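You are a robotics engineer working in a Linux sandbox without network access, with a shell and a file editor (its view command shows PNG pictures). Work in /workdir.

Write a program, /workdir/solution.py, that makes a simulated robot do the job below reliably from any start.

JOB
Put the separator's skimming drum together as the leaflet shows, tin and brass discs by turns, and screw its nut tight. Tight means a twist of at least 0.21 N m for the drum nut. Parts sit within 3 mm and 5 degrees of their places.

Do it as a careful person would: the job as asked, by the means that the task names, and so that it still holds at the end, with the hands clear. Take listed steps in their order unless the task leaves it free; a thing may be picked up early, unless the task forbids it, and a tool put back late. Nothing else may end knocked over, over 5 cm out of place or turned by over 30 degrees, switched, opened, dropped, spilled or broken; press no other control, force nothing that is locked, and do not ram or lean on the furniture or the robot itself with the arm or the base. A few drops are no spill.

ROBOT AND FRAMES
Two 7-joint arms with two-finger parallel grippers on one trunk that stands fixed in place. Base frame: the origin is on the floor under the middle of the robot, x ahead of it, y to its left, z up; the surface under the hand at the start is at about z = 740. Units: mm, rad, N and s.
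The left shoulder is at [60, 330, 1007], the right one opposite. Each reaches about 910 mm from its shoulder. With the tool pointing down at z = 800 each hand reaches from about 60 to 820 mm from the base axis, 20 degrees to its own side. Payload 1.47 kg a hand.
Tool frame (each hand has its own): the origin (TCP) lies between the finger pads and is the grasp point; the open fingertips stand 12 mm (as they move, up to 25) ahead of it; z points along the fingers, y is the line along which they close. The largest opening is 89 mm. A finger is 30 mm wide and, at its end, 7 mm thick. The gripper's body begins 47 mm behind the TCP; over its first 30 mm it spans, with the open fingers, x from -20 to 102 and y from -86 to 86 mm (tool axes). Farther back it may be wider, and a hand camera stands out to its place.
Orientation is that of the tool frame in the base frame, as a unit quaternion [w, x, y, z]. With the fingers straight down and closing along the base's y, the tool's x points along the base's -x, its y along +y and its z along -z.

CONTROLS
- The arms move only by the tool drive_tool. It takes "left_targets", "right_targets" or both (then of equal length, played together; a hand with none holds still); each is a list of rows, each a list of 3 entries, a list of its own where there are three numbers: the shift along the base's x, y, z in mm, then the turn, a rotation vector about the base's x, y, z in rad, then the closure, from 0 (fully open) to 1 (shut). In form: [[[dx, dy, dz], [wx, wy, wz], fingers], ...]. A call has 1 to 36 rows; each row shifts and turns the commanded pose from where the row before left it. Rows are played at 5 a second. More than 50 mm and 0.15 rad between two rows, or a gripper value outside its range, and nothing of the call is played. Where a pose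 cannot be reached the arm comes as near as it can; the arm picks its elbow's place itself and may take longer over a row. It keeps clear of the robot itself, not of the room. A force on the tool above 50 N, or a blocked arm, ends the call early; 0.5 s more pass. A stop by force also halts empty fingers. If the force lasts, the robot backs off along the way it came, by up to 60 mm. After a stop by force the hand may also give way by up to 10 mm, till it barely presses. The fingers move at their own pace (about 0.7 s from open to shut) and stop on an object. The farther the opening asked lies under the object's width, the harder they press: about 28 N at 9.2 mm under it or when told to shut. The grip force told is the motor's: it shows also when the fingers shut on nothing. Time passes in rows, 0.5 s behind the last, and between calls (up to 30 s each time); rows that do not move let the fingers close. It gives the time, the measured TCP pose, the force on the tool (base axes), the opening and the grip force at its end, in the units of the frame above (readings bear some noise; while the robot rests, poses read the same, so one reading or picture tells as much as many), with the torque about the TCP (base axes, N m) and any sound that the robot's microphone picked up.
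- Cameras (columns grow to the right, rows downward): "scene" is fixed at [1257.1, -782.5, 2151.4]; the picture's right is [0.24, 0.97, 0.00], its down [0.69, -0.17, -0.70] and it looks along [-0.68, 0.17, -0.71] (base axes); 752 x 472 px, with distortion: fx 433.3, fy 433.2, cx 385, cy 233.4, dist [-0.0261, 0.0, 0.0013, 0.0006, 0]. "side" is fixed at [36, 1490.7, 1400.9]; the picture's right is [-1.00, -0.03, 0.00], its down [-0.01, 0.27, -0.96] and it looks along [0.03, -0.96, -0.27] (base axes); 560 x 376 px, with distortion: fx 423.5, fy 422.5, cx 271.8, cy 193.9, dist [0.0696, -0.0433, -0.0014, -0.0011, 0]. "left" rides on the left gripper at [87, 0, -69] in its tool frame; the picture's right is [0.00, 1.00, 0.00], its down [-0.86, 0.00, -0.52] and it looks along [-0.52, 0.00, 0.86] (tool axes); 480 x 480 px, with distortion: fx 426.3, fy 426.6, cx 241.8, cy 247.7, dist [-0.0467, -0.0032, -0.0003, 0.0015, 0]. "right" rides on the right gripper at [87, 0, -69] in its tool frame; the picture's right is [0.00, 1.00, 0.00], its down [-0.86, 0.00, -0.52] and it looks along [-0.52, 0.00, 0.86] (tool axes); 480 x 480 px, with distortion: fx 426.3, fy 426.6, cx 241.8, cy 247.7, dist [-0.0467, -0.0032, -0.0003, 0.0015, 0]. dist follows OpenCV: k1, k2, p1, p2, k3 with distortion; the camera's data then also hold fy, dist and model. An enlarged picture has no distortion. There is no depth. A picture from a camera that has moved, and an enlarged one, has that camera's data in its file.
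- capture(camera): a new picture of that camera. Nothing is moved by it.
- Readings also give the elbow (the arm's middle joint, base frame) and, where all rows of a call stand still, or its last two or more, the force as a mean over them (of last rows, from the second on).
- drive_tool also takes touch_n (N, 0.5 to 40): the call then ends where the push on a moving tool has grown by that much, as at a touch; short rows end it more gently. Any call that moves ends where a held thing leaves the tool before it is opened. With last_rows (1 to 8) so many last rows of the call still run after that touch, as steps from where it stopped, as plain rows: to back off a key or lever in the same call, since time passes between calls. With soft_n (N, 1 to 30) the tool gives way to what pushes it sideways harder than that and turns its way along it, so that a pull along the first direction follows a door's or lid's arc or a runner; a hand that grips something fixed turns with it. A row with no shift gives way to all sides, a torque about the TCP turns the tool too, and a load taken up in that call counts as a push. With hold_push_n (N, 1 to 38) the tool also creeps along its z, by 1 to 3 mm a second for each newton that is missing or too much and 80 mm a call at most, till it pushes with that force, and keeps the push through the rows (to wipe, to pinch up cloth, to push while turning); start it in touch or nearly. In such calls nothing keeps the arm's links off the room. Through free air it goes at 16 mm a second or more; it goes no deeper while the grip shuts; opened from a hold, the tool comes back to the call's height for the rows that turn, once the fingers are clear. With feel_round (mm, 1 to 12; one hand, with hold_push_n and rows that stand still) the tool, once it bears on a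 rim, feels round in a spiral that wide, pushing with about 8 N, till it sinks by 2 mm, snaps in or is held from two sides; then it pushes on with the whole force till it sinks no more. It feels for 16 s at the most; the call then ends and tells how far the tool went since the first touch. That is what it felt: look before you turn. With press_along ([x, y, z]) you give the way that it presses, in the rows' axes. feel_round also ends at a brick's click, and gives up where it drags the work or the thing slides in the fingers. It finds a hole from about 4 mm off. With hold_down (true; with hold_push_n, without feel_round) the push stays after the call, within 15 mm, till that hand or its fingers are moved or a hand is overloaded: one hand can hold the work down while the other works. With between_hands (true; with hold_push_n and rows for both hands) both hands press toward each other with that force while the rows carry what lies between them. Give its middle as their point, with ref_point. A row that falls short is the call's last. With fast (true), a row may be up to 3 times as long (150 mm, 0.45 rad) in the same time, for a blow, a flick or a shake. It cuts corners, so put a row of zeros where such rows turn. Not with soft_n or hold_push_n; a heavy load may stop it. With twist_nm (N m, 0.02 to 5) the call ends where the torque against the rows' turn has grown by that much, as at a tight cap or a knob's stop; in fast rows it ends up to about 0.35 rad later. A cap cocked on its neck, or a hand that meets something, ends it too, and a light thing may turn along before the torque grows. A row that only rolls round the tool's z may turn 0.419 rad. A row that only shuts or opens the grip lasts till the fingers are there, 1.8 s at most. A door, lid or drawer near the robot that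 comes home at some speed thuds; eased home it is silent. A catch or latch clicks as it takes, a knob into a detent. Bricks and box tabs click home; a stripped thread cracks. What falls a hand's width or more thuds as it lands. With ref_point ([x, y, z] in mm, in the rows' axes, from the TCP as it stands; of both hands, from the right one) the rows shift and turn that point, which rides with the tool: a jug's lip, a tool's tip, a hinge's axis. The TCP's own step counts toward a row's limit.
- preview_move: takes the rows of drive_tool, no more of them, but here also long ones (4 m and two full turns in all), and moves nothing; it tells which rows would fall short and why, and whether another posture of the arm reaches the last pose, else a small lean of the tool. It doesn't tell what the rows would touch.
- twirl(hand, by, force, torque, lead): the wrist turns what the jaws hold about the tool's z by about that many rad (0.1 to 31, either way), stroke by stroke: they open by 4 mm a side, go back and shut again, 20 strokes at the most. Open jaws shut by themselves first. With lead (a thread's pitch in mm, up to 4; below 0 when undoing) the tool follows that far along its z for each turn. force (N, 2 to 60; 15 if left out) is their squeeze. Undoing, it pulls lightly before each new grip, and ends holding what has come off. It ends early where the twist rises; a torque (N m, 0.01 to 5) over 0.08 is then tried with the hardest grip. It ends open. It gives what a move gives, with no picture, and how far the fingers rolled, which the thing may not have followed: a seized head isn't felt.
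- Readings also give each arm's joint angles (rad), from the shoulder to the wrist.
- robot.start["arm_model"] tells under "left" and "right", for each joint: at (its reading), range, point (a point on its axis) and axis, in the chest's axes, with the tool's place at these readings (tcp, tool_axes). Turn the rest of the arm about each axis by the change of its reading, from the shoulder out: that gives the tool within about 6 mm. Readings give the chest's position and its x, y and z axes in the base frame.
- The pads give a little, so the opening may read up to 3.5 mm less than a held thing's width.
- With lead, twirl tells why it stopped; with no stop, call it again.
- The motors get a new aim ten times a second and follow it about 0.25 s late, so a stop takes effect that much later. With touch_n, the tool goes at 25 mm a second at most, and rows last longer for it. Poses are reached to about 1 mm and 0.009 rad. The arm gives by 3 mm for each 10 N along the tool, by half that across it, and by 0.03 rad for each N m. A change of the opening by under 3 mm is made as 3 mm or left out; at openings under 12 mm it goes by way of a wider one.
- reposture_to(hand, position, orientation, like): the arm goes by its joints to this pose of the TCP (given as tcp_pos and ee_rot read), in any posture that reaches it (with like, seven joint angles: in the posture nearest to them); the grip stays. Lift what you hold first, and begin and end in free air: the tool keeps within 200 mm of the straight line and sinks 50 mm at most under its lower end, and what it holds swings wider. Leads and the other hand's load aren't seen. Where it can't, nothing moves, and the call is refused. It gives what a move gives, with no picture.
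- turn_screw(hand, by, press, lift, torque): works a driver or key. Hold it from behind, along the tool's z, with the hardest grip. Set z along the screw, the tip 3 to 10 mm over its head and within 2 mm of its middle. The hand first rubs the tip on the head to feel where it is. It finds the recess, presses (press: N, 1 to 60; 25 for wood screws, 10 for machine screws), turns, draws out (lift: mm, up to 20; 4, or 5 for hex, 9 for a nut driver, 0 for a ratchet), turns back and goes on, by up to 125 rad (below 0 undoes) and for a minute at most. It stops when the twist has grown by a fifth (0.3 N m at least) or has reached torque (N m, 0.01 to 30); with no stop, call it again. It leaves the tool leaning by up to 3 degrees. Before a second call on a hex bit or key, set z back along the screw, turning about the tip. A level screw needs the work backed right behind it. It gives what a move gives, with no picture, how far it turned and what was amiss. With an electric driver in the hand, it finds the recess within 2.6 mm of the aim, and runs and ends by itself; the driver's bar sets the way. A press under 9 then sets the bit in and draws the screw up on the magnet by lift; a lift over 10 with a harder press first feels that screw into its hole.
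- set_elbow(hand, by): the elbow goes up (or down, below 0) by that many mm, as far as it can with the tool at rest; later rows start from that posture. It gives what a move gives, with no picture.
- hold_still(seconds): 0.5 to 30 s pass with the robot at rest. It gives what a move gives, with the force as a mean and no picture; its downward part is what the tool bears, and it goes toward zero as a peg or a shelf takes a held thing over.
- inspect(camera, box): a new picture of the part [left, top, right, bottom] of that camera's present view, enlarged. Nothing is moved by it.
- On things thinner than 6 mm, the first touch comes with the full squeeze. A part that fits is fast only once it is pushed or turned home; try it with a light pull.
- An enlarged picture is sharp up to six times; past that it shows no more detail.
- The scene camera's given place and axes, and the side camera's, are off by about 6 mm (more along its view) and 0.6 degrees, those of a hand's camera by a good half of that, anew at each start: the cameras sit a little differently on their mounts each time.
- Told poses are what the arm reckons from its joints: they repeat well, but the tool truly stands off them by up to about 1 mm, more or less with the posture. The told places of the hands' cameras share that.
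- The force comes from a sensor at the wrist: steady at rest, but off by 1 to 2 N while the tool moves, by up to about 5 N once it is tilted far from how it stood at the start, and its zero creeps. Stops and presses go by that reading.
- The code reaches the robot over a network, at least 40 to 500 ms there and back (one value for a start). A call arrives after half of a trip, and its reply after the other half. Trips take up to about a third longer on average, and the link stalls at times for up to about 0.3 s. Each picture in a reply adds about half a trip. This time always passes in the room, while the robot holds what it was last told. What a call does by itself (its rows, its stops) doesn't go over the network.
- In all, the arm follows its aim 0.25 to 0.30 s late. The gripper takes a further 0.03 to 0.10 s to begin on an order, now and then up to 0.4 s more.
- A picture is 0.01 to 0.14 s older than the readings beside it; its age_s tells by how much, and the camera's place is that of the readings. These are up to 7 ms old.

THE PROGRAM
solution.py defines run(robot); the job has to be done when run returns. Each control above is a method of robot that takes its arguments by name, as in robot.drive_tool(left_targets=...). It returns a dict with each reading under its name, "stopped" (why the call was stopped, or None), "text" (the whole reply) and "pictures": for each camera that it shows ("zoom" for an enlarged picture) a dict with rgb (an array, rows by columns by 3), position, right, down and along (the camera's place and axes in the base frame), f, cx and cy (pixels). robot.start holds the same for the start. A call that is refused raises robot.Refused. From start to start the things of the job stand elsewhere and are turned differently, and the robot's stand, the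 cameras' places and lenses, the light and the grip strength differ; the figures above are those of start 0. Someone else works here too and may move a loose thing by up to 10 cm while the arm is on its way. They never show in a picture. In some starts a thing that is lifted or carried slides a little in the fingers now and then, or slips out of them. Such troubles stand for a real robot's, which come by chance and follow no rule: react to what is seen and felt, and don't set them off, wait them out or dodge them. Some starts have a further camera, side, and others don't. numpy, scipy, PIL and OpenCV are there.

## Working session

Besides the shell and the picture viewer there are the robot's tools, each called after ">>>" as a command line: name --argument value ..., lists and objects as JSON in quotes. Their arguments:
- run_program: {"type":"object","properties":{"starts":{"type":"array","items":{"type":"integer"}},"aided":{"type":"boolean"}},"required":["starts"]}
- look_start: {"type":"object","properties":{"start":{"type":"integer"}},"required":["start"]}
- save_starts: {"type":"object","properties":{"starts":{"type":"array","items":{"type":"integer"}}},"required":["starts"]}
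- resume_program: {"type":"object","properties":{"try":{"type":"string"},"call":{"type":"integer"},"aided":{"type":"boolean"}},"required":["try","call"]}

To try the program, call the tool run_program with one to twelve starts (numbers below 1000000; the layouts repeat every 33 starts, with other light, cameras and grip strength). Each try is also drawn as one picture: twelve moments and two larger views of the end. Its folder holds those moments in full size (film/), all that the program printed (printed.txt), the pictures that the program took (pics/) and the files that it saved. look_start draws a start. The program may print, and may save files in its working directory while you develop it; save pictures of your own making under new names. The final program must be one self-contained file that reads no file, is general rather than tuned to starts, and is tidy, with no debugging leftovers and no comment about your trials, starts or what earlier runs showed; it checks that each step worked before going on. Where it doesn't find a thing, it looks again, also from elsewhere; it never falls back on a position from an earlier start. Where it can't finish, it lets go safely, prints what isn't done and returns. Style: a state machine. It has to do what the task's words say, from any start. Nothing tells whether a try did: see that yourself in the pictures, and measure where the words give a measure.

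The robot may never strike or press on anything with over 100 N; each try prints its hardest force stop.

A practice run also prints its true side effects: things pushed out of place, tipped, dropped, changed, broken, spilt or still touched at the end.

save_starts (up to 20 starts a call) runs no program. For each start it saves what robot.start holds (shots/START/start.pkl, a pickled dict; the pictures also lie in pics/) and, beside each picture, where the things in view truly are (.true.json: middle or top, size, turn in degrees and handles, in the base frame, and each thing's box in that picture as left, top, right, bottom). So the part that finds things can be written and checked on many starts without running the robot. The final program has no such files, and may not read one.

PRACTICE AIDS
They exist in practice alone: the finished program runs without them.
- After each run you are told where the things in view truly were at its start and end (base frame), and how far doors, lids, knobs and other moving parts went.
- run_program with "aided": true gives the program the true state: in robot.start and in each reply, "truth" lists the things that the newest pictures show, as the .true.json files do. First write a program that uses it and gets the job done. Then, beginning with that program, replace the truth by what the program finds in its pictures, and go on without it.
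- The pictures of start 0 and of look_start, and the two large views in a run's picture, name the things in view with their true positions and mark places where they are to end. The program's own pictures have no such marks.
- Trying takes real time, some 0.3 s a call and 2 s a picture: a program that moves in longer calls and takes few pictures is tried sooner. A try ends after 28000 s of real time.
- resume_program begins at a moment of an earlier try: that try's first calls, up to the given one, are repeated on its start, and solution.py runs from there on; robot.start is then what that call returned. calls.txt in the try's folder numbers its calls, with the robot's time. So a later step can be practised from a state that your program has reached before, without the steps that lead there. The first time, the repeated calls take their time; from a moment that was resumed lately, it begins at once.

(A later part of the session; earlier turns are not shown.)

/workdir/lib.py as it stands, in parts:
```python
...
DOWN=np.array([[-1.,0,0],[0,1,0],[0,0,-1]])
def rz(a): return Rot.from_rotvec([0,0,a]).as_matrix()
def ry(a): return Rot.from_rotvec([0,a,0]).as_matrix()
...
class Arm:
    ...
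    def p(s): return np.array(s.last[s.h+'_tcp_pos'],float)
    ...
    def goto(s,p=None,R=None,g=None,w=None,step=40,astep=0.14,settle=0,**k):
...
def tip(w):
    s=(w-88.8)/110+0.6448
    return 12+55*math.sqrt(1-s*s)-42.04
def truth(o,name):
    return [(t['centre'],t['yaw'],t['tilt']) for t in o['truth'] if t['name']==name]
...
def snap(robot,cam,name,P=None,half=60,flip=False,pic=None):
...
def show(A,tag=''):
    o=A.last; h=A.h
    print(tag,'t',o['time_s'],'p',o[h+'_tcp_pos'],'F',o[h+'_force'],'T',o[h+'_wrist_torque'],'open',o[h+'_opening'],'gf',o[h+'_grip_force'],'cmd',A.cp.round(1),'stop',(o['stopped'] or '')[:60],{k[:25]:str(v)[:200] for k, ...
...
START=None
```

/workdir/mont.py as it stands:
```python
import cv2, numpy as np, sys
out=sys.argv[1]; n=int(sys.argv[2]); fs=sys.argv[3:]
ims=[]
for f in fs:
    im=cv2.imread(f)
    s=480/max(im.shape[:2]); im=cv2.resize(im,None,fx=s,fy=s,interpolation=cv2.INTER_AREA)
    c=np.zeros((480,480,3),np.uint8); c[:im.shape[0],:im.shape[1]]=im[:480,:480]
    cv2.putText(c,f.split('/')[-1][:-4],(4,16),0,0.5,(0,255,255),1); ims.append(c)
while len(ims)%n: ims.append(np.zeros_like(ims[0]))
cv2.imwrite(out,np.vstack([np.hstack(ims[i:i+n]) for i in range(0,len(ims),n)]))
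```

>>> run_program --starts '[0]' --aided true

```text
start 0: the program ran to its end; ended at 51 s after 38 calls; force stops 0; side effects: none; picture: runs/010_start0/film.png
truly, at the start (base frame, mm): sealing ring middle [730.0, 130.0, 762.0], turned -90.0 degrees; tin disc middle [555.0, 125.0, 775.0], turned -90.0 degrees; brass disc middle [555.0, -105.0, 775.0], turned -90.0 degrees; tin disc middle [555.0, 215.0, 775.0], turned -90.0 degrees; brass disc middle [555.0, -195.0, 775.0], turned -90.0 degrees; tin disc middle [640.0, 125.0, 775.0], turned -90.0 degrees; brass disc middle [640.0, -105.0, 775.0], turned -90.0 degrees; tin disc middle [640.0, 215.0, 775.0], turned -90.0 degrees; dividing disc middle [640.0, -195.0, 779.0], turned -90.0 degrees; drum hood middle [730.0, -110.0, 781.0], turned -90.0 degrees; drum nut middle [765.0, -19.0, 758.0], turned 151.0 degrees; drum foot middle [600.0, 10.0, 800.0], turned -90.0 degrees; drying board middle [640.0, 10.0, 763.0], turned -90.0 degrees
truly, at the end (base frame, mm): sealing ring middle [600.0, 11.0, 774.0], turned -100.0 degrees; tin disc middle [599.0, 10.0, 786.0], turned -90.0 degrees; brass disc middle [554.0, -105.0, 775.0], turned -90.0 degrees; tin disc middle [554.0, 215.0, 775.0], turned -90.0 degrees; brass disc middle [554.0, -195.0, 775.0], turned -90.0 degrees; tin disc middle [639.0, 125.0, 775.0], turned -90.0 degrees; brass disc middle [639.0, -105.0, 775.0], turned -90.0 degrees; tin disc middle [639.0, 215.0, 775.0], turned -90.0 degrees; dividing disc middle [639.0, -195.0, 779.0], turned -90.0 degrees; drum hood middle [728.0, -112.0, 781.0], turned -90.0 degrees; drum nut middle [763.0, -19.0, 758.0], turned 151.0 degrees; drum foot middle [599.0, 10.0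, 800.0], turned -90.0 degrees; drying board middle [640.0, 10.0, 763.0], turned -90.0 degrees; skimming drum leaflet middle [909.0, -21.0, 873.0], turned -91.0 degrees; yellow t-shirt middle [643.0, 319.0, 572.0], its own corners (two of the hem, then the upper outer ends) [[564.0, 315.0, 541.0], [636.0, 323.0, 541.0], [692.0, 221.0, 541.0], [588.0, 396.0, 541.0]], the middle of its top edge [727.0, 297.0, 545.0], 21% lying open
 [-0.2, 0.0, 1.0] T [0.01, -0.03, 0.0] open 36.1 gf 1.3 cmd [730. 130. 782.] stop  {}
32 t 13.2 p [729.7, 130.0, 781.5] F [-0.8, -2.0, 0.2] T [-0.05, -0.02, 0.04] open 33.9 gf 16.6 cmd [730. 130. 782.] stop  {}
28 t 14.6 p [729.7, 130.0, 781.5] F [-0.5, -2.4, -0.1] T [-0.04, -0.02, -0.01] open 34.4 gf 16.9 cmd [730. 130. 782.] stop  {}
24 t 15.9 p [729.7, 130.0, 781.5] F [-0.3, -0.5, 0.7] T [-0.05, 0.21, -0.03] open 33.9 gf 27.7 cmd [730. 130. 782.] stop  {}
[([730.0, 130.0, 762.0], -90.0, 0)]
 t 20.2 p [720.1, 130.5, 885.7] F [0.1, 0.2, -0.1] T [-0.04, 0.02, 0.0] open 30.0 gf 14.3 cmd [720. 130. 885.] stop  {}
 t 22.4 p [599.8, 10.4, 885.4] F [0.0, 0.1, -0.4] T [-0.03, -0.01, 0.0] open 30.0 gf 14.6 cmd [600.  10. 885.] stop  {}
[([600.0, 11.0, 862.0], -90.0, 4)]
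 t 24.7 p [599.9, 10.4, 857.4] F [-0.1, 0.1, 0.0] T [-0.04, -0.01, 0.01] open 24.1 gf 0.2 cmd [599.9  10.4 857.4] stop stopped in row 2 (left hand): the held thing left the tool;  {}
[([600.0, 11.0, 774.0], -100.0, 0)]
 t 27.0 p [599.9, 10.4, 857.3] F [0.2, 0.2, -0.1] T [-0.06, 0.04, -0.01] open 50.1 gf 0.0 cmd [599.9  10.4 857.4] stop  {}
[([600.0, 11.0, 774.0], -100.0, 0)]
 t 29.1 p [599.9, 10.4, 857.3] F [0.3, 0.0, 0.0] T [-0.02, 0.05, 0.0] open 72.0 gf 0.0 cmd [599.9  10.4 857.4] stop  {}
[([600.0, 11.0, 774.0], -100.0, 0)]
[([600.0, 11.0, 774.0], -100.0, 0)]
 t 35.7 p [555.0, 125.2, 783.3] F [0.0, 0.6, 0.1] T [-0.09, 0.0, 0.0] open 68.0 gf 0.0 cmd [555. 125. 783.] stop  {}
 t 37.8 p [555.1, 125.2, 783.6] F [-0.3, 0.1, 0.3] T [-0.03, -0.04, 0.0] open 54.0 gf 16.4 cmd [555. 125. 783.] stop  {}
[([554.0, 125.0, 775.0], -90.0, 0), ([554.0, 215.0, 775.0], -90.0, 0), ([639.0, 125.0, 775.0], -90.0, 0), ([639.0, 215.0, 775.0], -90.0, 0)]
 t 42.2 p [599.6, 9.9, 874.8] F [-0.2, 0.3, -0.3] T [-0.07, -0.03, 0.0] open 54.0 gf 16.4 cmd [600.  10. 875.] stop  {}
[([599.0, 10.0, 866.0], -90.0, 0), ([554.0, 215.0, 775.0], -90.0, 0), ([639.0, 125.0, 775.0], -90.0, 0), ([639.0, 215.0, 775.0], -90.0, 0)]
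 t 46.4 p [599.7, 10.1, 803.5] F [0.2, 0.2, 0.0] T [-0.05, 0.02, 0.0] open 54.0 gf 16.8 cmd [600.  10. 803.] stop  {}
[([599.0, 10.0, 795.0], -90.0, 0), ([554.0, 215.0, 775.0], -90.0, 0), ([639.0, 125.0, 775.0], -90.0, 0), ([639.0, 215.0, 775.0], -90.0, 0)]
 t 48.5 p [599.7, 10.2, 803.6] F [-0.3, 0.0, 0.0] T [-0.01, -0.05, 0.0] open 64.1 gf 0.0 cmd [600.  10. 803.] stop  {}
[([599.0, 10.0, 786.0], -90.0, 0), ([554.0, 215.0, 775.0], -90.0, 0), ([639.0, 125.0, 775.0], -90.0, 0), ([639.0, 215.0, 775.0], -90.0, 0)]
```

```bash
cd /workdir; R=$(ls -d runs/* | tail -1); cut -c1-170 $R/printed.txt | head -14; python3 mont.py view/a.png 4 $R/s[0-9]*.png 
```

```text
 t 2.1 p [440.2, -199.5, 900.3] F [-0.1, -0.4, 0.3] T [0.0, 0.0, 0.02] open 88.8 gf 0.0 cmd [ 440. -200.  900.] stop  {}
 t 5.7 p [729.8, 130.7, 850.3] F [0.0, 0.1, 0.3] T [-0.03, -0.02, 0.01] open 78.1 gf 0.1 cmd [730. 130. 850.] stop  {}
 t 9.3 p [729.7, 130.2, 781.7] F [-0.6, -0.2, 0.3] T [0.0, -0.07, -0.01] open 45.6 gf 0.7 cmd [730. 130. 782.] stop  {}
36 t 10.9 p [729.7, 130.3, 781.5] F [-0.2, 0.0, 1.0] T [0.01, -0.03, 0.0] open 36.1 gf 1.3 cmd [730. 130. 782.] stop  {}
32 t 13.2 p [729.7, 130.0, 781.5] F [-0.8, -2.0, 0.2] T [-0.05, -0.02, 0.04] open 33.9 gf 16.6 cmd [730. 130. 782.] stop  {}
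28 t 14.6 p [729.7, 130.0, 781.5] F [-0.5, -2.4, -0.1] T [-0.04, -0.02, -0.01] open 34.4 gf 16.9 cmd [730. 130. 782.] stop  {}
24 t 15.9 p [729.7, 130.0, 781.5] F [-0.3, -0.5, 0.7] T [-0.05, 0.21, -0.03] open 33.9 gf 27.7 cmd [730. 130. 782.] stop  {}
[([730.0, 130.0, 762.0], -90.0, 0)]
 t 20.2 p [720.1, 130.5, 885.7] F [0.1, 0.2, -0.1] T [-0.04, 0.02, 0.0] open 30.0 gf 14.3 cmd [720. 130. 885.] stop  {}
 t 22.4 p [599.8, 10.4, 885.4] F [0.0, 0.1, -0.4] T [-0.03, -0.01, 0.0] open 30.0 gf 14.6 cmd [600.  10. 885.] stop  {}
[([600.0, 11.0, 862.0], -90.0, 4)]
 t 24.7 p [599.9, 10.4, 857.4] F [-0.1, 0.1, 0.0] T [-0.04, -0.01, 0.01] open 24.1 gf 0.2 cmd [599.9  10.4 857.4] stop stopped in row 2 (left hand): the held thing left t
[([600.0, 11.0, 774.0], -100.0, 0)]
 t 27.0 p [599.9, 10.4, 857.3] F [0.2, 0.2, -0.1] T [-0.06, 0.04, -0.01] open 50.1 gf 0.0 cmd [599.9  10.4 857.4] stop  {}
```

View /workdir/view/a.png

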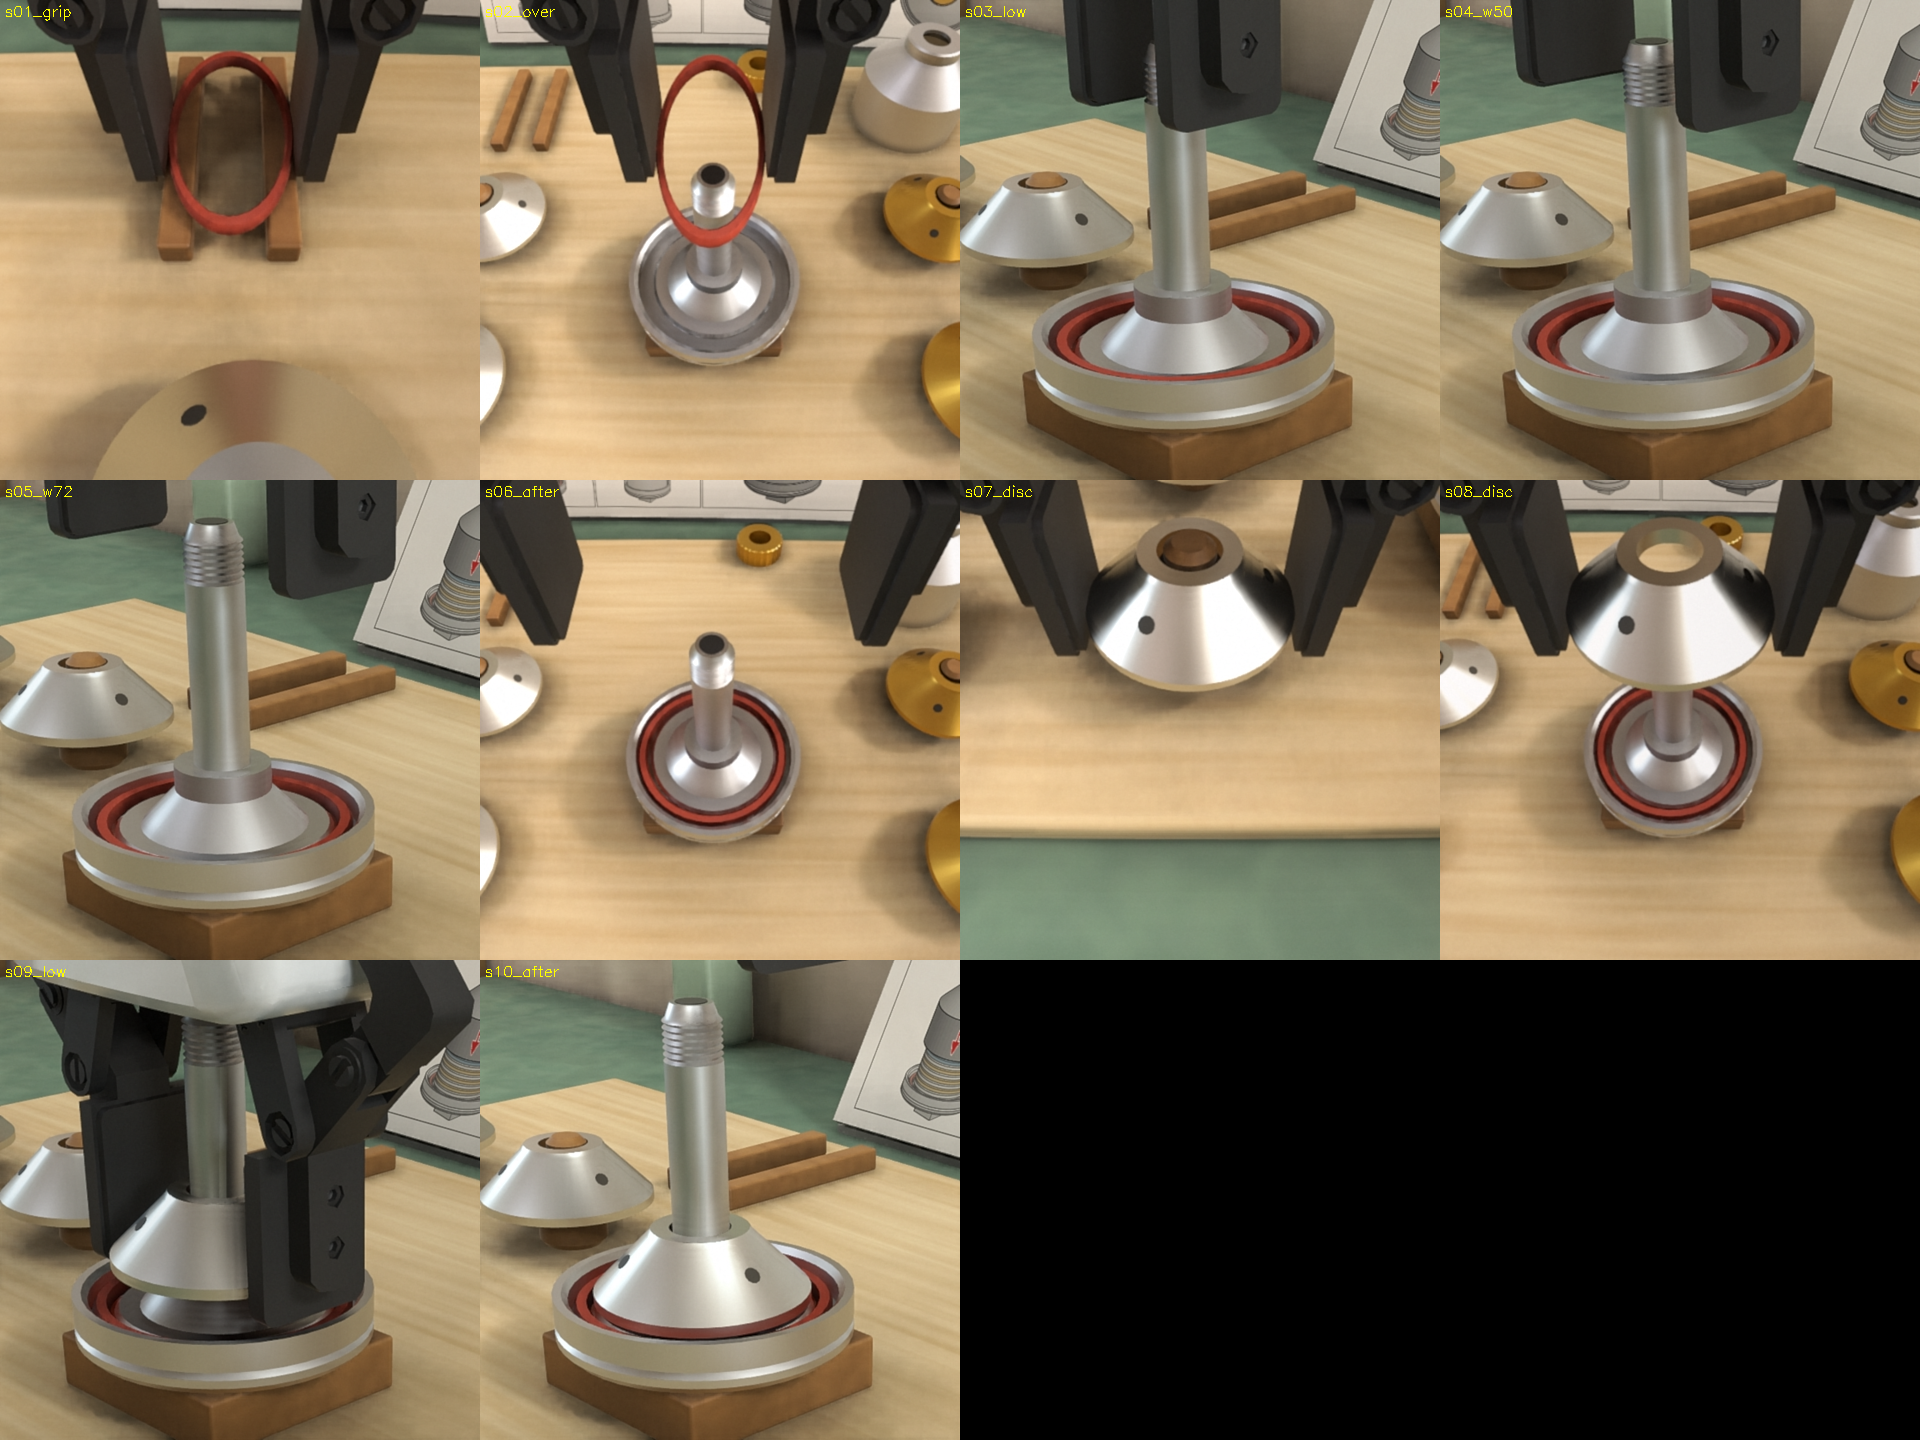

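```bash
cd /workdir; cat > t1.py <<'E'
def run(robot):
    global START; START=robot.start
    L=Arm(robot,'left'); Rr=Arm(robot,'right')
    y=[t for t in robot.start['truth'] if t['name']=='sealing ring'][0]['centre'][1]
    L.goto([730,y,850],DOWN,w=78,settle=2); show(L)
    snap(robot,'left','a')
    T=lambda: truth(L.last,'sealing ring')
    for w in (46,42,40,38,37,36,35.5,35):
        L.goto([730,y,776],settle=2); L.goto([730,y,754.5+tip(w)],w=w,step=1.5,settle=3); a=(L.last['left_opening'],L.last['left_grip_force'])
        L.goto([730,y,762.5+tip(w)],settle=2); b=(L.last['left_opening'],L.last['left_grip_force'],L.p[2],T())
        L.goto(settle=10); c=(L.last['left_grip_force'],T())
        L.goto(w=26,settle=2); d=(L.last['left_opening'],L.last['left_grip_force'],T())
        print(w,a,b,c,d)
        L.goto(w=50); L.goto([730,y,778],w=78); 
        print('   ',T())
E
cat lib.py t1.py > solution.py
```

```text
(no output)
```

>>> run_program --starts '[0,5]' --aided true

```text
start 0: the program ran to its end; ended at 98 s after 58 calls; force stops 1, the hardest at 50 N; side effects: none; picture: runs/011_start0/film.png
truly, at the start (base frame, mm): sealing ring middle [730.0, 130.0, 762.0], turned -90.0 degrees; tin disc middle [555.0, 125.0, 775.0], turned -90.0 degrees; brass disc middle [555.0, -105.0, 775.0], turned -90.0 degrees; tin disc middle [555.0, 215.0, 775.0], turned -90.0 degrees; brass disc middle [555.0, -195.0, 775.0], turned -90.0 degrees; tin disc middle [640.0, 125.0, 775.0], turned -90.0 degrees; brass disc middle [640.0, -105.0, 775.0], turned -90.0 degrees; tin disc middle [640.0, 215.0, 775.0], turned -90.0 degrees; dividing disc middle [640.0, -195.0, 779.0], turned -90.0 degrees; drum hood middle [730.0, -110.0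, 781.0], turned -90.0 degrees; drum nut middle [765.0, -19.0, 758.0], turned 151.0 degrees; drum foot middle [600.0, 10.0, 800.0], turned -90.0 degrees; drying board middle [640.0, 10.0, 763.0], turned -90.0 degrees
truly, at the end (base frame, mm): sealing ring middle [730.0, 130.0, 762.0], turned -89.0 degrees; tin disc middle [555.0, 125.0, 775.0], turned -90.0 degrees; brass disc middle [555.0, -105.0, 775.0], turned -90.0 degrees; tin disc middle [555.0, 215.0, 775.0], turned -90.0 degrees; brass disc middle [555.0, -195.0, 775.0], turned -90.0 degrees; tin disc middle [640.0, 125.0, 775.0], turned -90.0 degrees; brass disc middle [640.0, -105.0, 775.0], turned -90.0 degrees; tin disc middle [640.0, 215.0, 775.0], turned -90.0 degrees; dividing disc middle [640.0, -195.0, 779.0], turned -90.0 degrees; drum hood middle [730.0, -110.0, 781.0], turned -90.0 degrees; drum nut middle [765.0, -19.0, 758.0], turned 151.0 degrees; drying board middle [640.0, 10.0, 763.0], turned -90.0 degrees; drum foot middle [600.0, 10.0, 800.0], turned -90.0 degrees; skimming drum leaflet middle [909.0, -21.0, 873.0], turned -91.0 degrees; yellow t-shirt middle [643.0, 319.0, 572.0], its own corners (two of the hem, then the upper outer ends) [[564.0, 315.0, 541.0], [636.0, 323.0, 541.0], [692.0, 221.0, 541.0], [588.0, 396.0, 541.0]], the middle of its top edge [727.0, 297.0, 545.0], 21% lying open; one-litre beetroot jar middle [1135.0, -15.0, 760.0], turned 8.0 degrees
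 t 3.5 p [730.2, 130.5, 850.3] F [0.1, 0.0, 0.4] T [0.0, 0.01, 0.0] open 78.1 gf 0.1 cmd [730. 130. 850.] stop  {}
46 (46.8, 0.8) (45.9, 0.1, np.float64(787.1), [([730.0, 130.0, 762.0], -90.0, 0)]) (0.0, [([730.0, 130.0, 762.0], -90.0, 0)]) (25.5, 0.1, [([730.0, 131.0, 762.0], -90.0, 0)])
    [([730.0, 132.0, 762.0], -89.0, 0)]
42 (42.8, 1.6) (42.3, 0.0, np.float64(787.6), [([730.0, 130.0, 762.0], -89.0, 0)]) (0.1, [([730.0, 130.0, 762.0], -89.0, 0)]) (26.0, 0.1, [([730.0, 131.0, 762.0], -90.0, 0)])
    [([731.0, 135.0, 762.0], -90.0, 0)]
40 (41.2, 1.3) (40.0, 0.0, np.float64(787.9), [([731.0, 130.0, 762.0], -90.0, 0)]) (0.1, [([731.0, 130.0, 762.0], -90.0, 0)]) (26.0, 0.1, [([731.0, 130.0, 762.0], -90.0, 0)])
    [([731.0, 130.0, 762.0], -90.0, 0)]
38 (38.4, 0.9) (38.1, 0.0, np.float64(788.3), [([731.0, 130.0, 762.0], -90.0, 0)]) (0.1, [([731.0, 130.0, 762.0], -90.0, 0)]) (26.0, 0.1, [([731.0, 130.0, 762.0], -90.0, 0)])
    [([731.0, 130.0, 762.0], -90.0, 0)]
37 (37.2, 0.6) (37.2, 1.1, np.float64(788.1), [([731.0, 130.0, 770.0], -90.0, 0)]) (1.2, [([731.0, 130.0, 770.0], -90.0, 0)]) (30.5, 9.9, [([731.0, 130.0, 765.0], -90.0, 0)])
    [([731.0, 130.0, 762.0], -90.0, 0)]
36 (36.7, 0.8) (36.7, 0.9, np.float64(788.8), [([730.0, 130.0, 770.0], -90.0, 0)]) (1.1, [([730.0, 130.0, 770.0], -90.0, 0)]) (30.5, 10.3, [([730.0, 130.0, 765.0], -90.0, 0)])
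    [([730.0, 130.0, 762.0], -90.0, 0)]
35.5 (34.7, 1.2) (34.7, 2.0, np.float64(788.5), [([730.0, 130.0, 770.0], -90.0, 0)]) (2.0, [([730.0, 130.0, 770.0], -90.0, 0)]) (30.5, 10.6, [([730.0, 130.0, 766.0], -90.0, 0)])
    [([730.0, 130.0, 762.0], -90.0, 0)]
35 (36.1, 1.5) (35.6, 1.4, np.float64(788.6), [([730.0, 130.0, 770.0], -90.0, 0)]) (1.4, [([730.0, 130.0, 770.0], -90.0, 0)]) (30.5, 11.3, [([730.0, 130.0, 765.0], -90.0, 0)])
    [([730.0, 130.0, 762.0], -89.0, 0)]

start 5: the program ran to its end; ended at 112 s after 58 calls; force stops 1, the hardest at 50 N; side effects: none; picture: runs/011_start5/film.png
truly, at the start (base frame, mm): sealing ring middle [730.0, 180.0, 762.0], turned -90.0 degrees; tin disc middle [555.0, 175.0, 775.0], turned -90.0 degrees; brass disc middle [555.0, -55.0, 775.0], turned -90.0 degrees; tin disc middle [555.0, 265.0, 775.0], turned -90.0 degrees; brass disc middle [555.0, -145.0, 775.0], turned -90.0 degrees; tin disc middle [640.0, 175.0, 775.0], turned -90.0 degrees; brass disc middle [640.0, -55.0, 775.0], turned -90.0 degrees; tin disc middle [640.0, 265.0, 775.0], turned -90.0 degrees; dividing disc middle [640.0, -145.0, 779.0], turned -90.0 degrees; drum hood middle [737.0, -79.0, 781.0], turned -80.0 degrees; drum nut middle [775.0, 12.0, 758.0], turned -38.0 degrees; drum foot middle [600.0, 60.0, 800.0], turned -90.0 degrees; drying board middle [640.0, 60.0, 763.0], turned -90.0 degrees
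truly, at the end (base frame, mm): sealing ring middle [731.0, 201.0, 761.0], turned -100.0 degrees; tin disc middle [555.0, 175.0, 775.0], turned -90.0 degrees; brass disc middle [555.0, -55.0, 775.0], turned -90.0 degrees; tin disc middle [555.0, 265.0, 775.0], turned -90.0 degrees; brass disc middle [555.0, -145.0, 775.0], turned -90.0 degrees; tin disc middle [640.0, 175.0, 775.0], turned -90.0 degrees; brass disc middle [640.0, -55.0, 775.0], turned -90.0 degrees; tin disc middle [640.0, 265.0, 775.0], turned -90.0 degrees; dividing disc middle [640.0, -145.0, 779.0], turned -90.0 degrees; drum hood middle [737.0, -79.0, 781.0], turned -80.0 degrees; drum nut middle [775.0, 12.0, 758.0], turned -38.0 degrees; drying board middle [640.0, 60.0, 763.0], turned -90.0 degrees; drum foot middle [600.0, 60.0, 800.0], turned -90.0 degrees; skimming drum leaflet middle [915.0, -26.0, 873.0], turned -88.0 degrees; one-litre beetroot jar middle [1135.0, 35.0, 760.0], turned 8.0 degrees
 t 3.1 p [729.8, 179.6, 849.2] F [0.1, -0.1, -0.1] T [0.01, 0.0, 0.0] open 78.0 gf 0.0 cmd [730. 180. 850.] stop  {}
46 (46.4, 0.1) (46.1, 0.2, np.float64(786.8), [([730.0, 180.0, 762.0], -90.0, 0)]) (0.0, [([730.0, 180.0, 762.0], -90.0, 0)]) (26.1, 0.2, [([730.0, 180.0, 762.0], -90.0, 0)])
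    [([731.0, 186.0, 762.0], -92.0, 0)]
42 (43.2, 0.4) (42.0, 0.0, np.float64(787.4), [([730.0, 180.0, 762.0], -93.0, 0)]) (0.0, [([730.0, 180.0, 762.0], -93.0, 0)]) (26.1, 0.2, [([730.0, 180.0, 762.0], -93.0, 0)])
    [([731.0, 186.0, 762.0], -93.0, 0)]
40 (40.3, 1.7) (40.0, 0.1, np.float64(787.6), [([730.0, 180.0, 762.0], -96.0, 0)]) (0.0, [([730.0, 180.0, 762.0], -96.0, 0)]) (26.4, 0.1, [([730.0, 180.0, 762.0], -96.0, 0)])
    [([730.0, 180.0, 762.0], -96.0, 0)]
38 (36.8, 1.2) (36.5, 0.8, np.float64(786.6), [([730.0, 180.0, 770.0], -97.0, 0)]) (1.4, [([730.0, 181.0, 770.0], -97.0, 0)]) (29.9, 11.7, [([730.0, 180.0, 766.0], -97.0, 0)])
    [([730.0, 182.0, 762.0], -99.0, 0)]
37 (37.7, 1.4) (37.7, 1.1, np.float64(786.8), [([730.0, 180.0, 771.0], -100.0, 0)]) (1.3, [([730.0, 180.0, 770.0], -100.0, 0)]) (29.6, 11.4, [([730.0, 180.0, 763.0], -100.0, 0)])
    [([730.0, 180.0, 762.0], -101.0, 0)]
36 (34.8, 1.6) (34.8, 1.3, np.float64(786.7), [([729.0, 180.0, 770.0], -101.0, 0)]) (1.7, [([729.0, 180.0, 769.0], -101.0, 0)]) (29.6, 11.0, [([729.0, 180.0, 765.0], -101.0, 0)])
    [([730.0, 180.0, 762.0], -101.0, 0)]
35.5 (36.5, 1.5) (34.8, 0.5, np.float64(787.6), [([730.0, 185.0, 764.0], -101.0, 4)]) (0.9, [([730.0, 185.0, 763.0], -101.0, 4)]) (26.1, 0.7, [([730.0, 186.0, 762.0], -101.0, 0)])
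    [([729.0, 193.0, 762.0], -100.0, 4)]
35 (34.8, 0.5) (34.5, 0.1, np.float64(786.5), [([730.0, 198.0, 762.0], -99.0, 14)]) (0.0, [([730.0, 198.0, 762.0], -99.0, 14)]) (25.5, 0.1, [([731.0, 201.0, 761.0], -100.0, 13)])
    [([731.0, 201.0, 761.0], -100.0, 13)]
```

```bash
cd /workdir; cat > t1.py <<'E'
def run(robot):
    global START; START=robot.start
    L=Arm(robot,'left'); Rr=Arm(robot,'right')
    Rr.goto([560,-90,880],rz(0.8)@ry(-0.5)@DOWN)
    y=130
    L.goto([730,y,850],DOWN,w=24,settle=2); show(L)
    snap(robot,'left','a')
    T=lambda: truth(L.last,'sealing ring')
    # inside grip
    L.goto([730,y,792],settle=2); L.goto([730,y,780],step=1,touch_n=2); show(L,'rails')
    z=L.p[2]
    L.goto([730,y,z+0.3],settle=1)
    for w in (30,34,38,42):
        L.goto(w=w,settle=2); show(L,w); print(T())
    snap(robot,'left','inside')
    L.goto([730,y,z+20],step=5,settle=5); show(L); print(T())
    snap(robot,'right','inside',[730,y,780],50)
    L.goto([730,y,z+1],step=5,settle=2); L.goto(w=24,settle=2); show(L); print(T())
    L.goto([730,y,z+20],w=24)
    # wall grip, tips just above the rail
    L.goto([730,y+28,z+20],w=20,settle=2); L.goto([730,y+28,z+0.8],step=5,settle=3); show(L); print(T())
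    L.goto(g=1,settle=3); show(L,'wall'); print(T())
    snap(robot,'left','wall')
    L.goto([730,y+28,z+20],step=5,settle=5); show(L); print(T())
    snap(robot,'right','wall',[730,y,780],50)
    L.goto([730,y+28,890],step=15); L.goto([600,38,890],settle=2); show(L); print(T())
    snap(robot,'left','over')
    L.goto([600,38,800],touch_n=2); show(L); print(T())
    snap(robot,'right','low',[600,10,810],60)
    L.goto(L.cp+[0,0,1]);L.goto(w=16,settle=2); show(L); print(T())
    snap(robot,'right','rel',[600,10,810],60)
E
cat lib.py t1.py > solution.py
```

```text
(no output)
```

>>> run_program --starts '[0]' --aided true

```text
start 0: the program ran to its end; ended at 50 s after 34 calls; force stops 0; side effects: drum foot is still touched; picture: runs/012_start0/film.png
truly, at the start (base frame, mm): sealing ring middle [730.0, 130.0, 762.0], turned -90.0 degrees; tin disc middle [555.0, 125.0, 775.0], turned -90.0 degrees; brass disc middle [555.0, -105.0, 775.0], turned -90.0 degrees; tin disc middle [555.0, 215.0, 775.0], turned -90.0 degrees; brass disc middle [555.0, -195.0, 775.0], turned -90.0 degrees; tin disc middle [640.0, 125.0, 775.0], turned -90.0 degrees; brass disc middle [640.0, -105.0, 775.0], turned -90.0 degrees; tin disc middle [640.0, 215.0, 775.0], turned -90.0 degrees; dividing disc middle [640.0, -195.0, 779.0], turned -90.0 degrees; drum hood middle [730.0, -110.0, 781.0], turned -90.0 degrees; drum nut middle [765.0, -19.0, 758.0], turned 151.0 degrees; drum foot middle [600.0, 10.0, 800.0], turned -90.0 degrees; drying board middle [640.0, 10.0, 763.0], turned -90.0 degrees
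truly, at the end (base frame, mm): sealing ring middle [600.0, 10.0, 775.0], turned -90.0 degrees; tin disc middle [555.0, 125.0, 775.0], turned -90.0 degrees; brass disc middle [555.0, -105.0, 775.0], turned -90.0 degrees; tin disc middle [555.0, 215.0, 775.0], turned -90.0 degrees; brass disc middle [555.0, -195.0, 775.0], turned -90.0 degrees; tin disc middle [640.0, 125.0, 775.0], turned -90.0 degrees; brass disc middle [640.0, -105.0, 775.0], turned -90.0 degrees; tin disc middle [640.0, 215.0, 775.0], turned -90.0 degrees; dividing disc middle [640.0, -195.0, 779.0], turned -90.0 degrees; drum hood middle [730.0, -110.0, 781.0], turned -90.0 degrees; drum nut middle [765.0, -19.0, 758.0], turned 151.0 degrees; drum foot middle [600.0, 9.0, 800.0], turned -90.0 degrees; drying board middle [640.0, 10.0, 763.0], turned -90.0 degrees; skimming drum leaflet middle [909.0, -21.0, 873.0], turned -91.0 degrees; yellow t-shirt middle [643.0, 319.0, 572.0], its own corners (two of the hem, then the upper outer ends) [[564.0, 315.0, 541.0], [636.0, 323.0, 541.0], [692.0, 221.0, 541.0], [588.0, 396.0, 541.0]], the middle of its top edge [727.0, 297.0, 545.0], 21% lying open
 t 5.7 p [730.2, 130.1, 850.3] F [-0.1, 0.1, 0.0] T [-0.02, -0.03, 0.01] open 24.1 gf 0.0 cmd [730. 130. 850.] stop  {}
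rails t 10.5 p [729.9, 130.7, 784.9] F [-0.2, 0.1, 0.5] T [-0.02, -0.02, 0.01] open 24.1 gf 0.1 cmd [729.9 130.7 784.9] stop stopped in row 10 (left hand): the force on the tool changed {}
30 t 13.3 p [729.7, 129.5, 784.8] F [0.0, 0.3, 0.3] T [-0.05, -0.02, 0.0] open 30.0 gf 0.0 cmd [730.  130.  785.2] stop  {}
[([730.0, 130.0, 762.0], -90.0, 0)]
34 t 14.9 p [729.7, 129.5, 784.8] F [0.0, 0.0, 0.2] T [-0.02, -0.02, 0.01] open 33.3 gf 0.1 cmd [730.  130.  785.2] stop  {}
[([730.0, 130.0, 762.0], -90.0, 0)]
38 t 16.5 p [729.7, 129.6, 784.7] F [0.0, 0.0, 0.1] T [-0.02, -0.01, 0.01] open 38.1 gf 0.0 cmd [730.  130.  785.2] stop  {}
[([730.0, 130.0, 763.0], -90.0, 0)]
42 t 17.9 p [729.7, 129.6, 784.7] F [0.1, 0.1, 0.0] T [-0.04, -0.01, 0.01] open 42.3 gf 0.1 cmd [730.  130.  785.2] stop  {}
[([730.0, 130.0, 763.0], -90.0, 0)]
 t 21.0 p [730.1, 129.6, 804.9] F [-0.1, 0.2, -0.5] T [-0.04, -0.02, 0.01] open 42.3 gf 0.1 cmd [730.  130.  804.9] stop  {}
[([730.0, 130.0, 783.0], -90.0, 0)]
 t 25.9 p [730.1, 129.7, 786.4] F [0.1, 0.3, 0.2] T [-0.06, 0.0, 0.0] open 24.1 gf 0.0 cmd [730.  130.  785.9] stop  {}
[([730.0, 129.0, 762.0], -90.0, 0)]
 t 30.4 p [729.9, 157.5, 785.8] F [-0.4, -0.2, 0.0] T [0.01, -0.07, 0.0] open 19.9 gf 0.1 cmd [730.  158.  785.7] stop  {}
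[([730.0, 129.0, 762.0], -90.0, 0)]
wall t 32.4 p [730.0, 157.6, 785.8] F [-0.1, 0.1, -0.1] T [-0.02, -0.02, 0.0] open 8.4 gf 27.4 cmd [730.  158.  785.7] stop  {}
[([730.0, 129.0, 762.0], -91.0, 0)]
 t 35.6 p [730.3, 157.6, 804.8] F [-0.3, 0.2, 0.1] T [-0.03, -0.06, 0.0] open 8.4 gf 27.6 cmd [730.  158.  804.9] stop  {}
[([731.0, 130.0, 781.0], -91.0, 0)]
 t 40.7 p [600.1, 37.6, 890.0] F [0.0, 0.1, -0.4] T [-0.03, -0.01, 0.01] open 8.4 gf 27.8 cmd [600.  38. 890.] stop  {}
[([600.0, 10.0, 866.0], -91.0, 0)]
 t 45.0 p [600.4, 37.7, 826.4] F [-0.2, 0.5, 0.5] T [-0.07, -0.01, 0.0] open 8.4 gf 27.8 cmd [600.4  37.7 826.4] stop stopped in row 3 (left hand): the force on the tool changed  {}
[([601.0, 9.0, 803.0], -91.0, 0)]
 t 48.5 p [600.7, 39.1, 829.1] F [-0.1, 1.9, 2.4] T [-0.14, -0.03, 0.0] open 16.0 gf 0.1 cmd [600.4  37.7 827.4] stop  {}
[([600.0, 10.0, 775.0], -90.0, 0)]
```

```bash
cd /workdir; R=$(ls -d runs/* | tail -1); cut -c1-170 $R/printed.txt | head -10; python3 mont.py view/a.png 4 $R/s[0-9]*.png 
```

```text
 t 5.7 p [730.2, 130.1, 850.3] F [-0.1, 0.1, 0.0] T [-0.02, -0.03, 0.01] open 24.1 gf 0.0 cmd [730. 130. 850.] stop  {}
rails t 10.5 p [729.9, 130.7, 784.9] F [-0.2, 0.1, 0.5] T [-0.02, -0.02, 0.01] open 24.1 gf 0.1 cmd [729.9 130.7 784.9] stop stopped in row 10 (left hand): the force on t
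30 t 13.3 p [729.7, 129.5, 784.8] F [0.0, 0.3, 0.3] T [-0.05, -0.02, 0.0] open 30.0 gf 0.0 cmd [730.  130.  785.2] stop  {}
[([730.0, 130.0, 762.0], -90.0, 0)]
34 t 14.9 p [729.7, 129.5, 784.8] F [0.0, 0.0, 0.2] T [-0.02, -0.02, 0.01] open 33.3 gf 0.1 cmd [730.  130.  785.2] stop  {}
[([730.0, 130.0, 762.0], -90.0, 0)]
38 t 16.5 p [729.7, 129.6, 784.7] F [0.0, 0.0, 0.1] T [-0.02, -0.01, 0.01] open 38.1 gf 0.0 cmd [730.  130.  785.2] stop  {}
[([730.0, 130.0, 763.0], -90.0, 0)]
42 t 17.9 p [729.7, 129.6, 784.7] F [0.1, 0.1, 0.0] T [-0.04, -0.01, 0.01] open 42.3 gf 0.1 cmd [730.  130.  785.2] stop  {}
[([730.0, 130.0, 763.0], -90.0, 0)]
```

View /workdir/view/a.png

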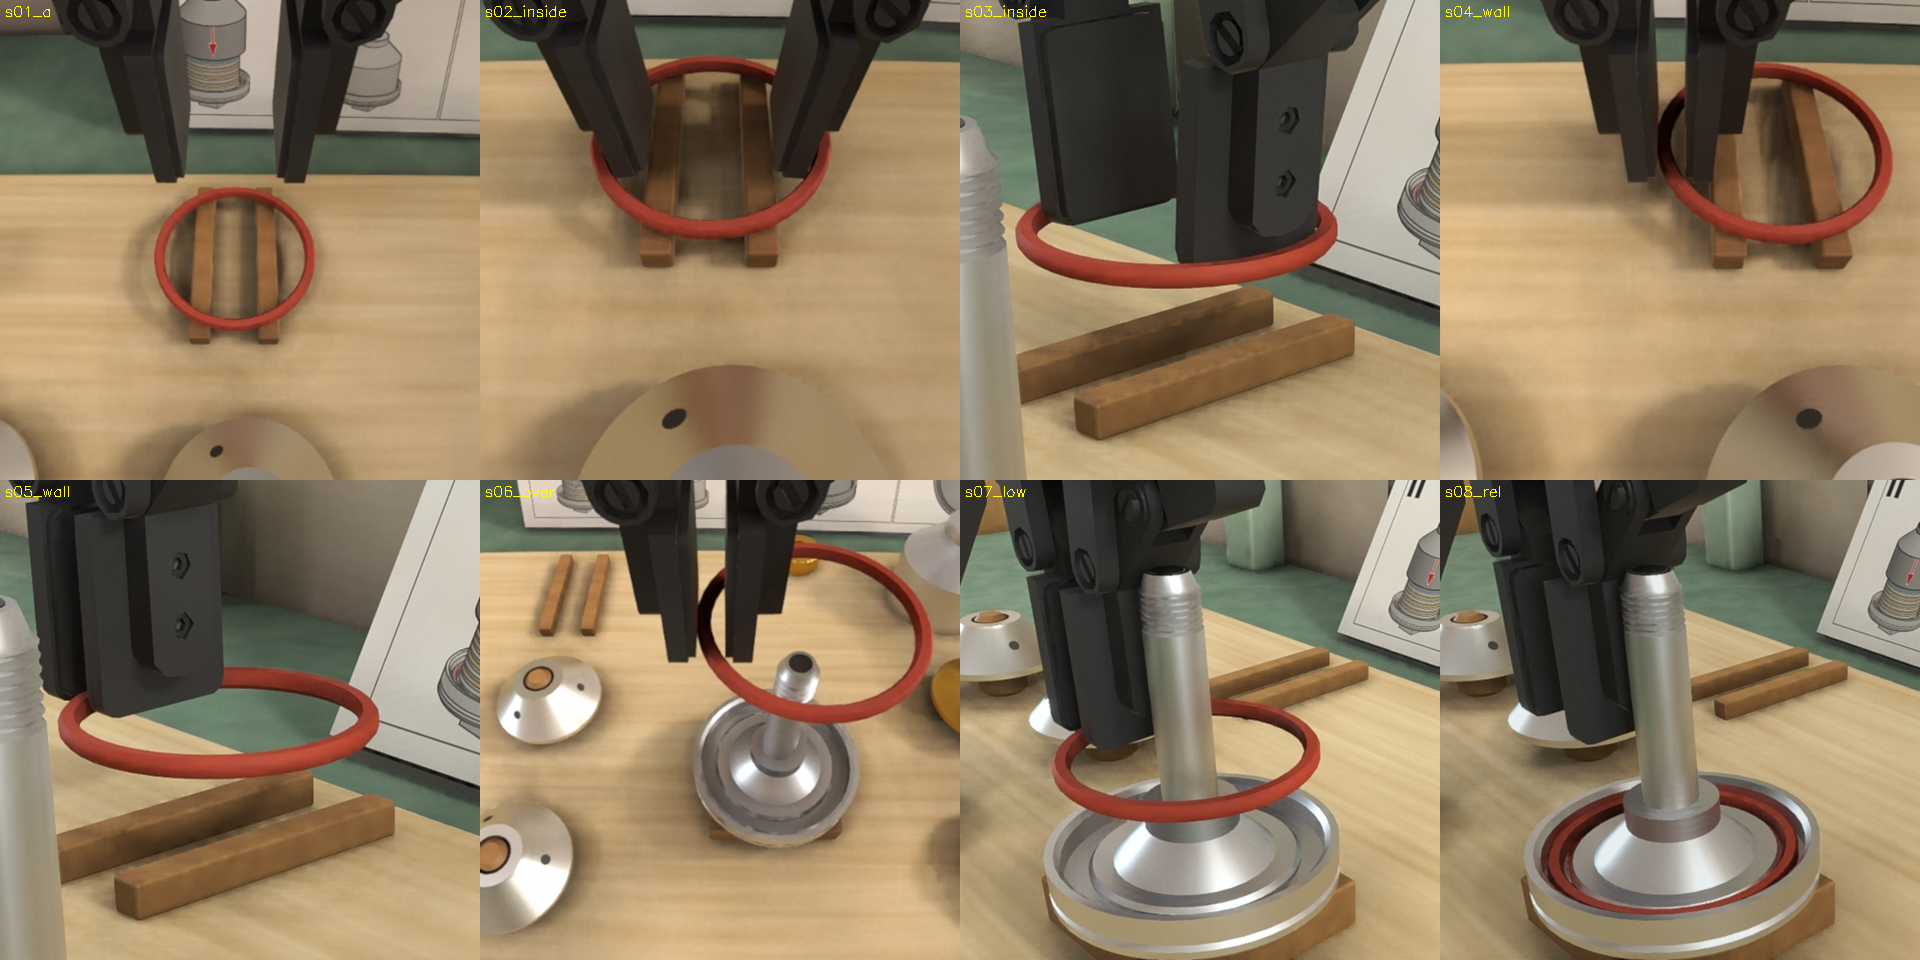

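```bash
cd /workdir; cat > t1.py <<'E'
def run(robot):
    global START; START=robot.start
    L=Arm(robot,'left'); Rr=Arm(robot,'right')
    tr=robot.start['truth']
    get=lambda n:[np.array(t['centre']) for t in tr if t['name']==n]
    F=get('drum foot')[0]; fx,fy=F[:2]
    PARK={'left':[470,fy+280,900],'right':[470,fy-280,900]}
    def T(n): return truth(L.last if L.last['time_s']>Rr.last['time_s'] else Rr.last,n)
    Rr.goto(PARK['right'],DOWN)
    ring=get('sealing ring')[0]
    Y=rz(math.pi/2)@DOWN
    L.goto([ring[0]-28,ring[1],850],Y,w=20,settle=2); show(L); print(L.last['left_joint angles'])
    snap(robot,'left','ring')
    L.goto([ring[0]-28,ring[1],792],settle=2); L.goto([ring[0]-28,ring[1],780],step=1,touch_n=2); show(L)
    L.goto(L.cp+[0,0,0.4],g=1,settle=3); show(L)
    L.goto([ring[0]-28,ring[1],885],step=20); L.goto([fx-28,fy,885],settle=2); print(T('sealing ring'))
    snap(robot,'left','ring')
    L.goto([fx-28,fy,835],touch_n=2); show(L); print(T('sealing ring'))
    L.goto(w=16,settle=2); L.goto([fx-28,fy,890]); print(T('sealing ring'))
    L.goto(R=DOWN)
    tins=get('tin disc'); brass=get('brass disc')
    seq=[(L,tins[0],'tin disc'),(Rr,brass[0],'brass disc'),(L,tins[1],'tin disc'),(Rr,brass[1],'brass disc'),(L,tins[2],'tin disc'),(Rr,brass[2],'brass disc'),(L,tins[3],'tin disc'),(Rr,get('dividing disc')[0],'dividing disc')]
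    for A,p,n in seq:
        A.goto([p[0],p[1],880],DOWN,w=68); A.goto([p[0],p[1],783],settle=3)
        A.goto(w=46,settle=2); show(A)
        A.goto([p[0],p[1],875],step=25); A.goto([fx,fy,875],settle=2)
        A.goto([fx,fy,802],touch_n=3); show(A,'down'); print([t for t in T(n) if abs(t[0][0]-fx)<10])
        A.goto(w=64,settle=1); A.goto([fx,fy,890])
        snap(robot,A.h,'stack'); A.goto(PARK[A.h]); print([t for t in T(n) if abs(t[0][0]-fx)<10])
    A=Rr; p=get('drum hood')[0]
    A.goto([p[0]-30,p[1],880],DOWN,w=80); A.goto([p[0],p[1],850]); A.goto([p[0],p[1],785],settle=3); show(A)
    A.goto(w=55,settle=2); show(A)
    A.goto([p[0]-5,p[1],850],step=25); A.goto([p[0]-40,p[1],890],step=25); A.goto([fx,fy,890],settle=2)
    snap(robot,A.h,'hood'); print(T('drum hood'))
    A.goto([fx,fy,800],touch_n=3); show(A,'down'); print(T('drum hood'))
    A.goto(w=76,settle=1); A.goto([fx,fy,890]); snap(robot,A.h,'hood'); print(T('drum hood'))
    p=get('drum nut')[0]
    yaw=math.atan2(p[1]+330,p[0]-60)*0.5
    Rn=rz(yaw)@ry(-0.33)@DOWN; ax=Rn[:,2]
    g=np.array([p[0],p[1],759.5])-ax*tip(30)
    A.goto([650,p[1],890],Rn,w=48); A.goto(g+[-25,0,70],settle=2); show(A); snap(robot,A.h,'nut')
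    A.goto(g+[0,0,20]); A.goto(g,settle=2,touch_n=3); show(A); print(g)
    A.goto(w=20,settle=2); show(A); snap(robot,A.h,'nut'); print(T('drum nut'))
    A.goto(g+[-20,0,50],step=20); d=np.array([fx-p[0],fy-p[1],0]); A.goto(g+[-60,0,105]); A.goto(g+d+[0,0,105],settle=2); snap(robot,A.h,'nut'); print(T('drum nut'))
    A.goto(g+d+[0,0,80],touch_n=2,step=2); show(A); print(T('drum nut'))
    A.goto(w=44,settle=2); print(T('drum nut')); A.goto(A.cp-ax*30); A.goto([fx,fy,890],DOWN,settle=2);  snap(robot,A.h,'nut'); print(T('drum nut'))
E
cat lib.py t1.py > solution.py
```

```text
(no output)
```

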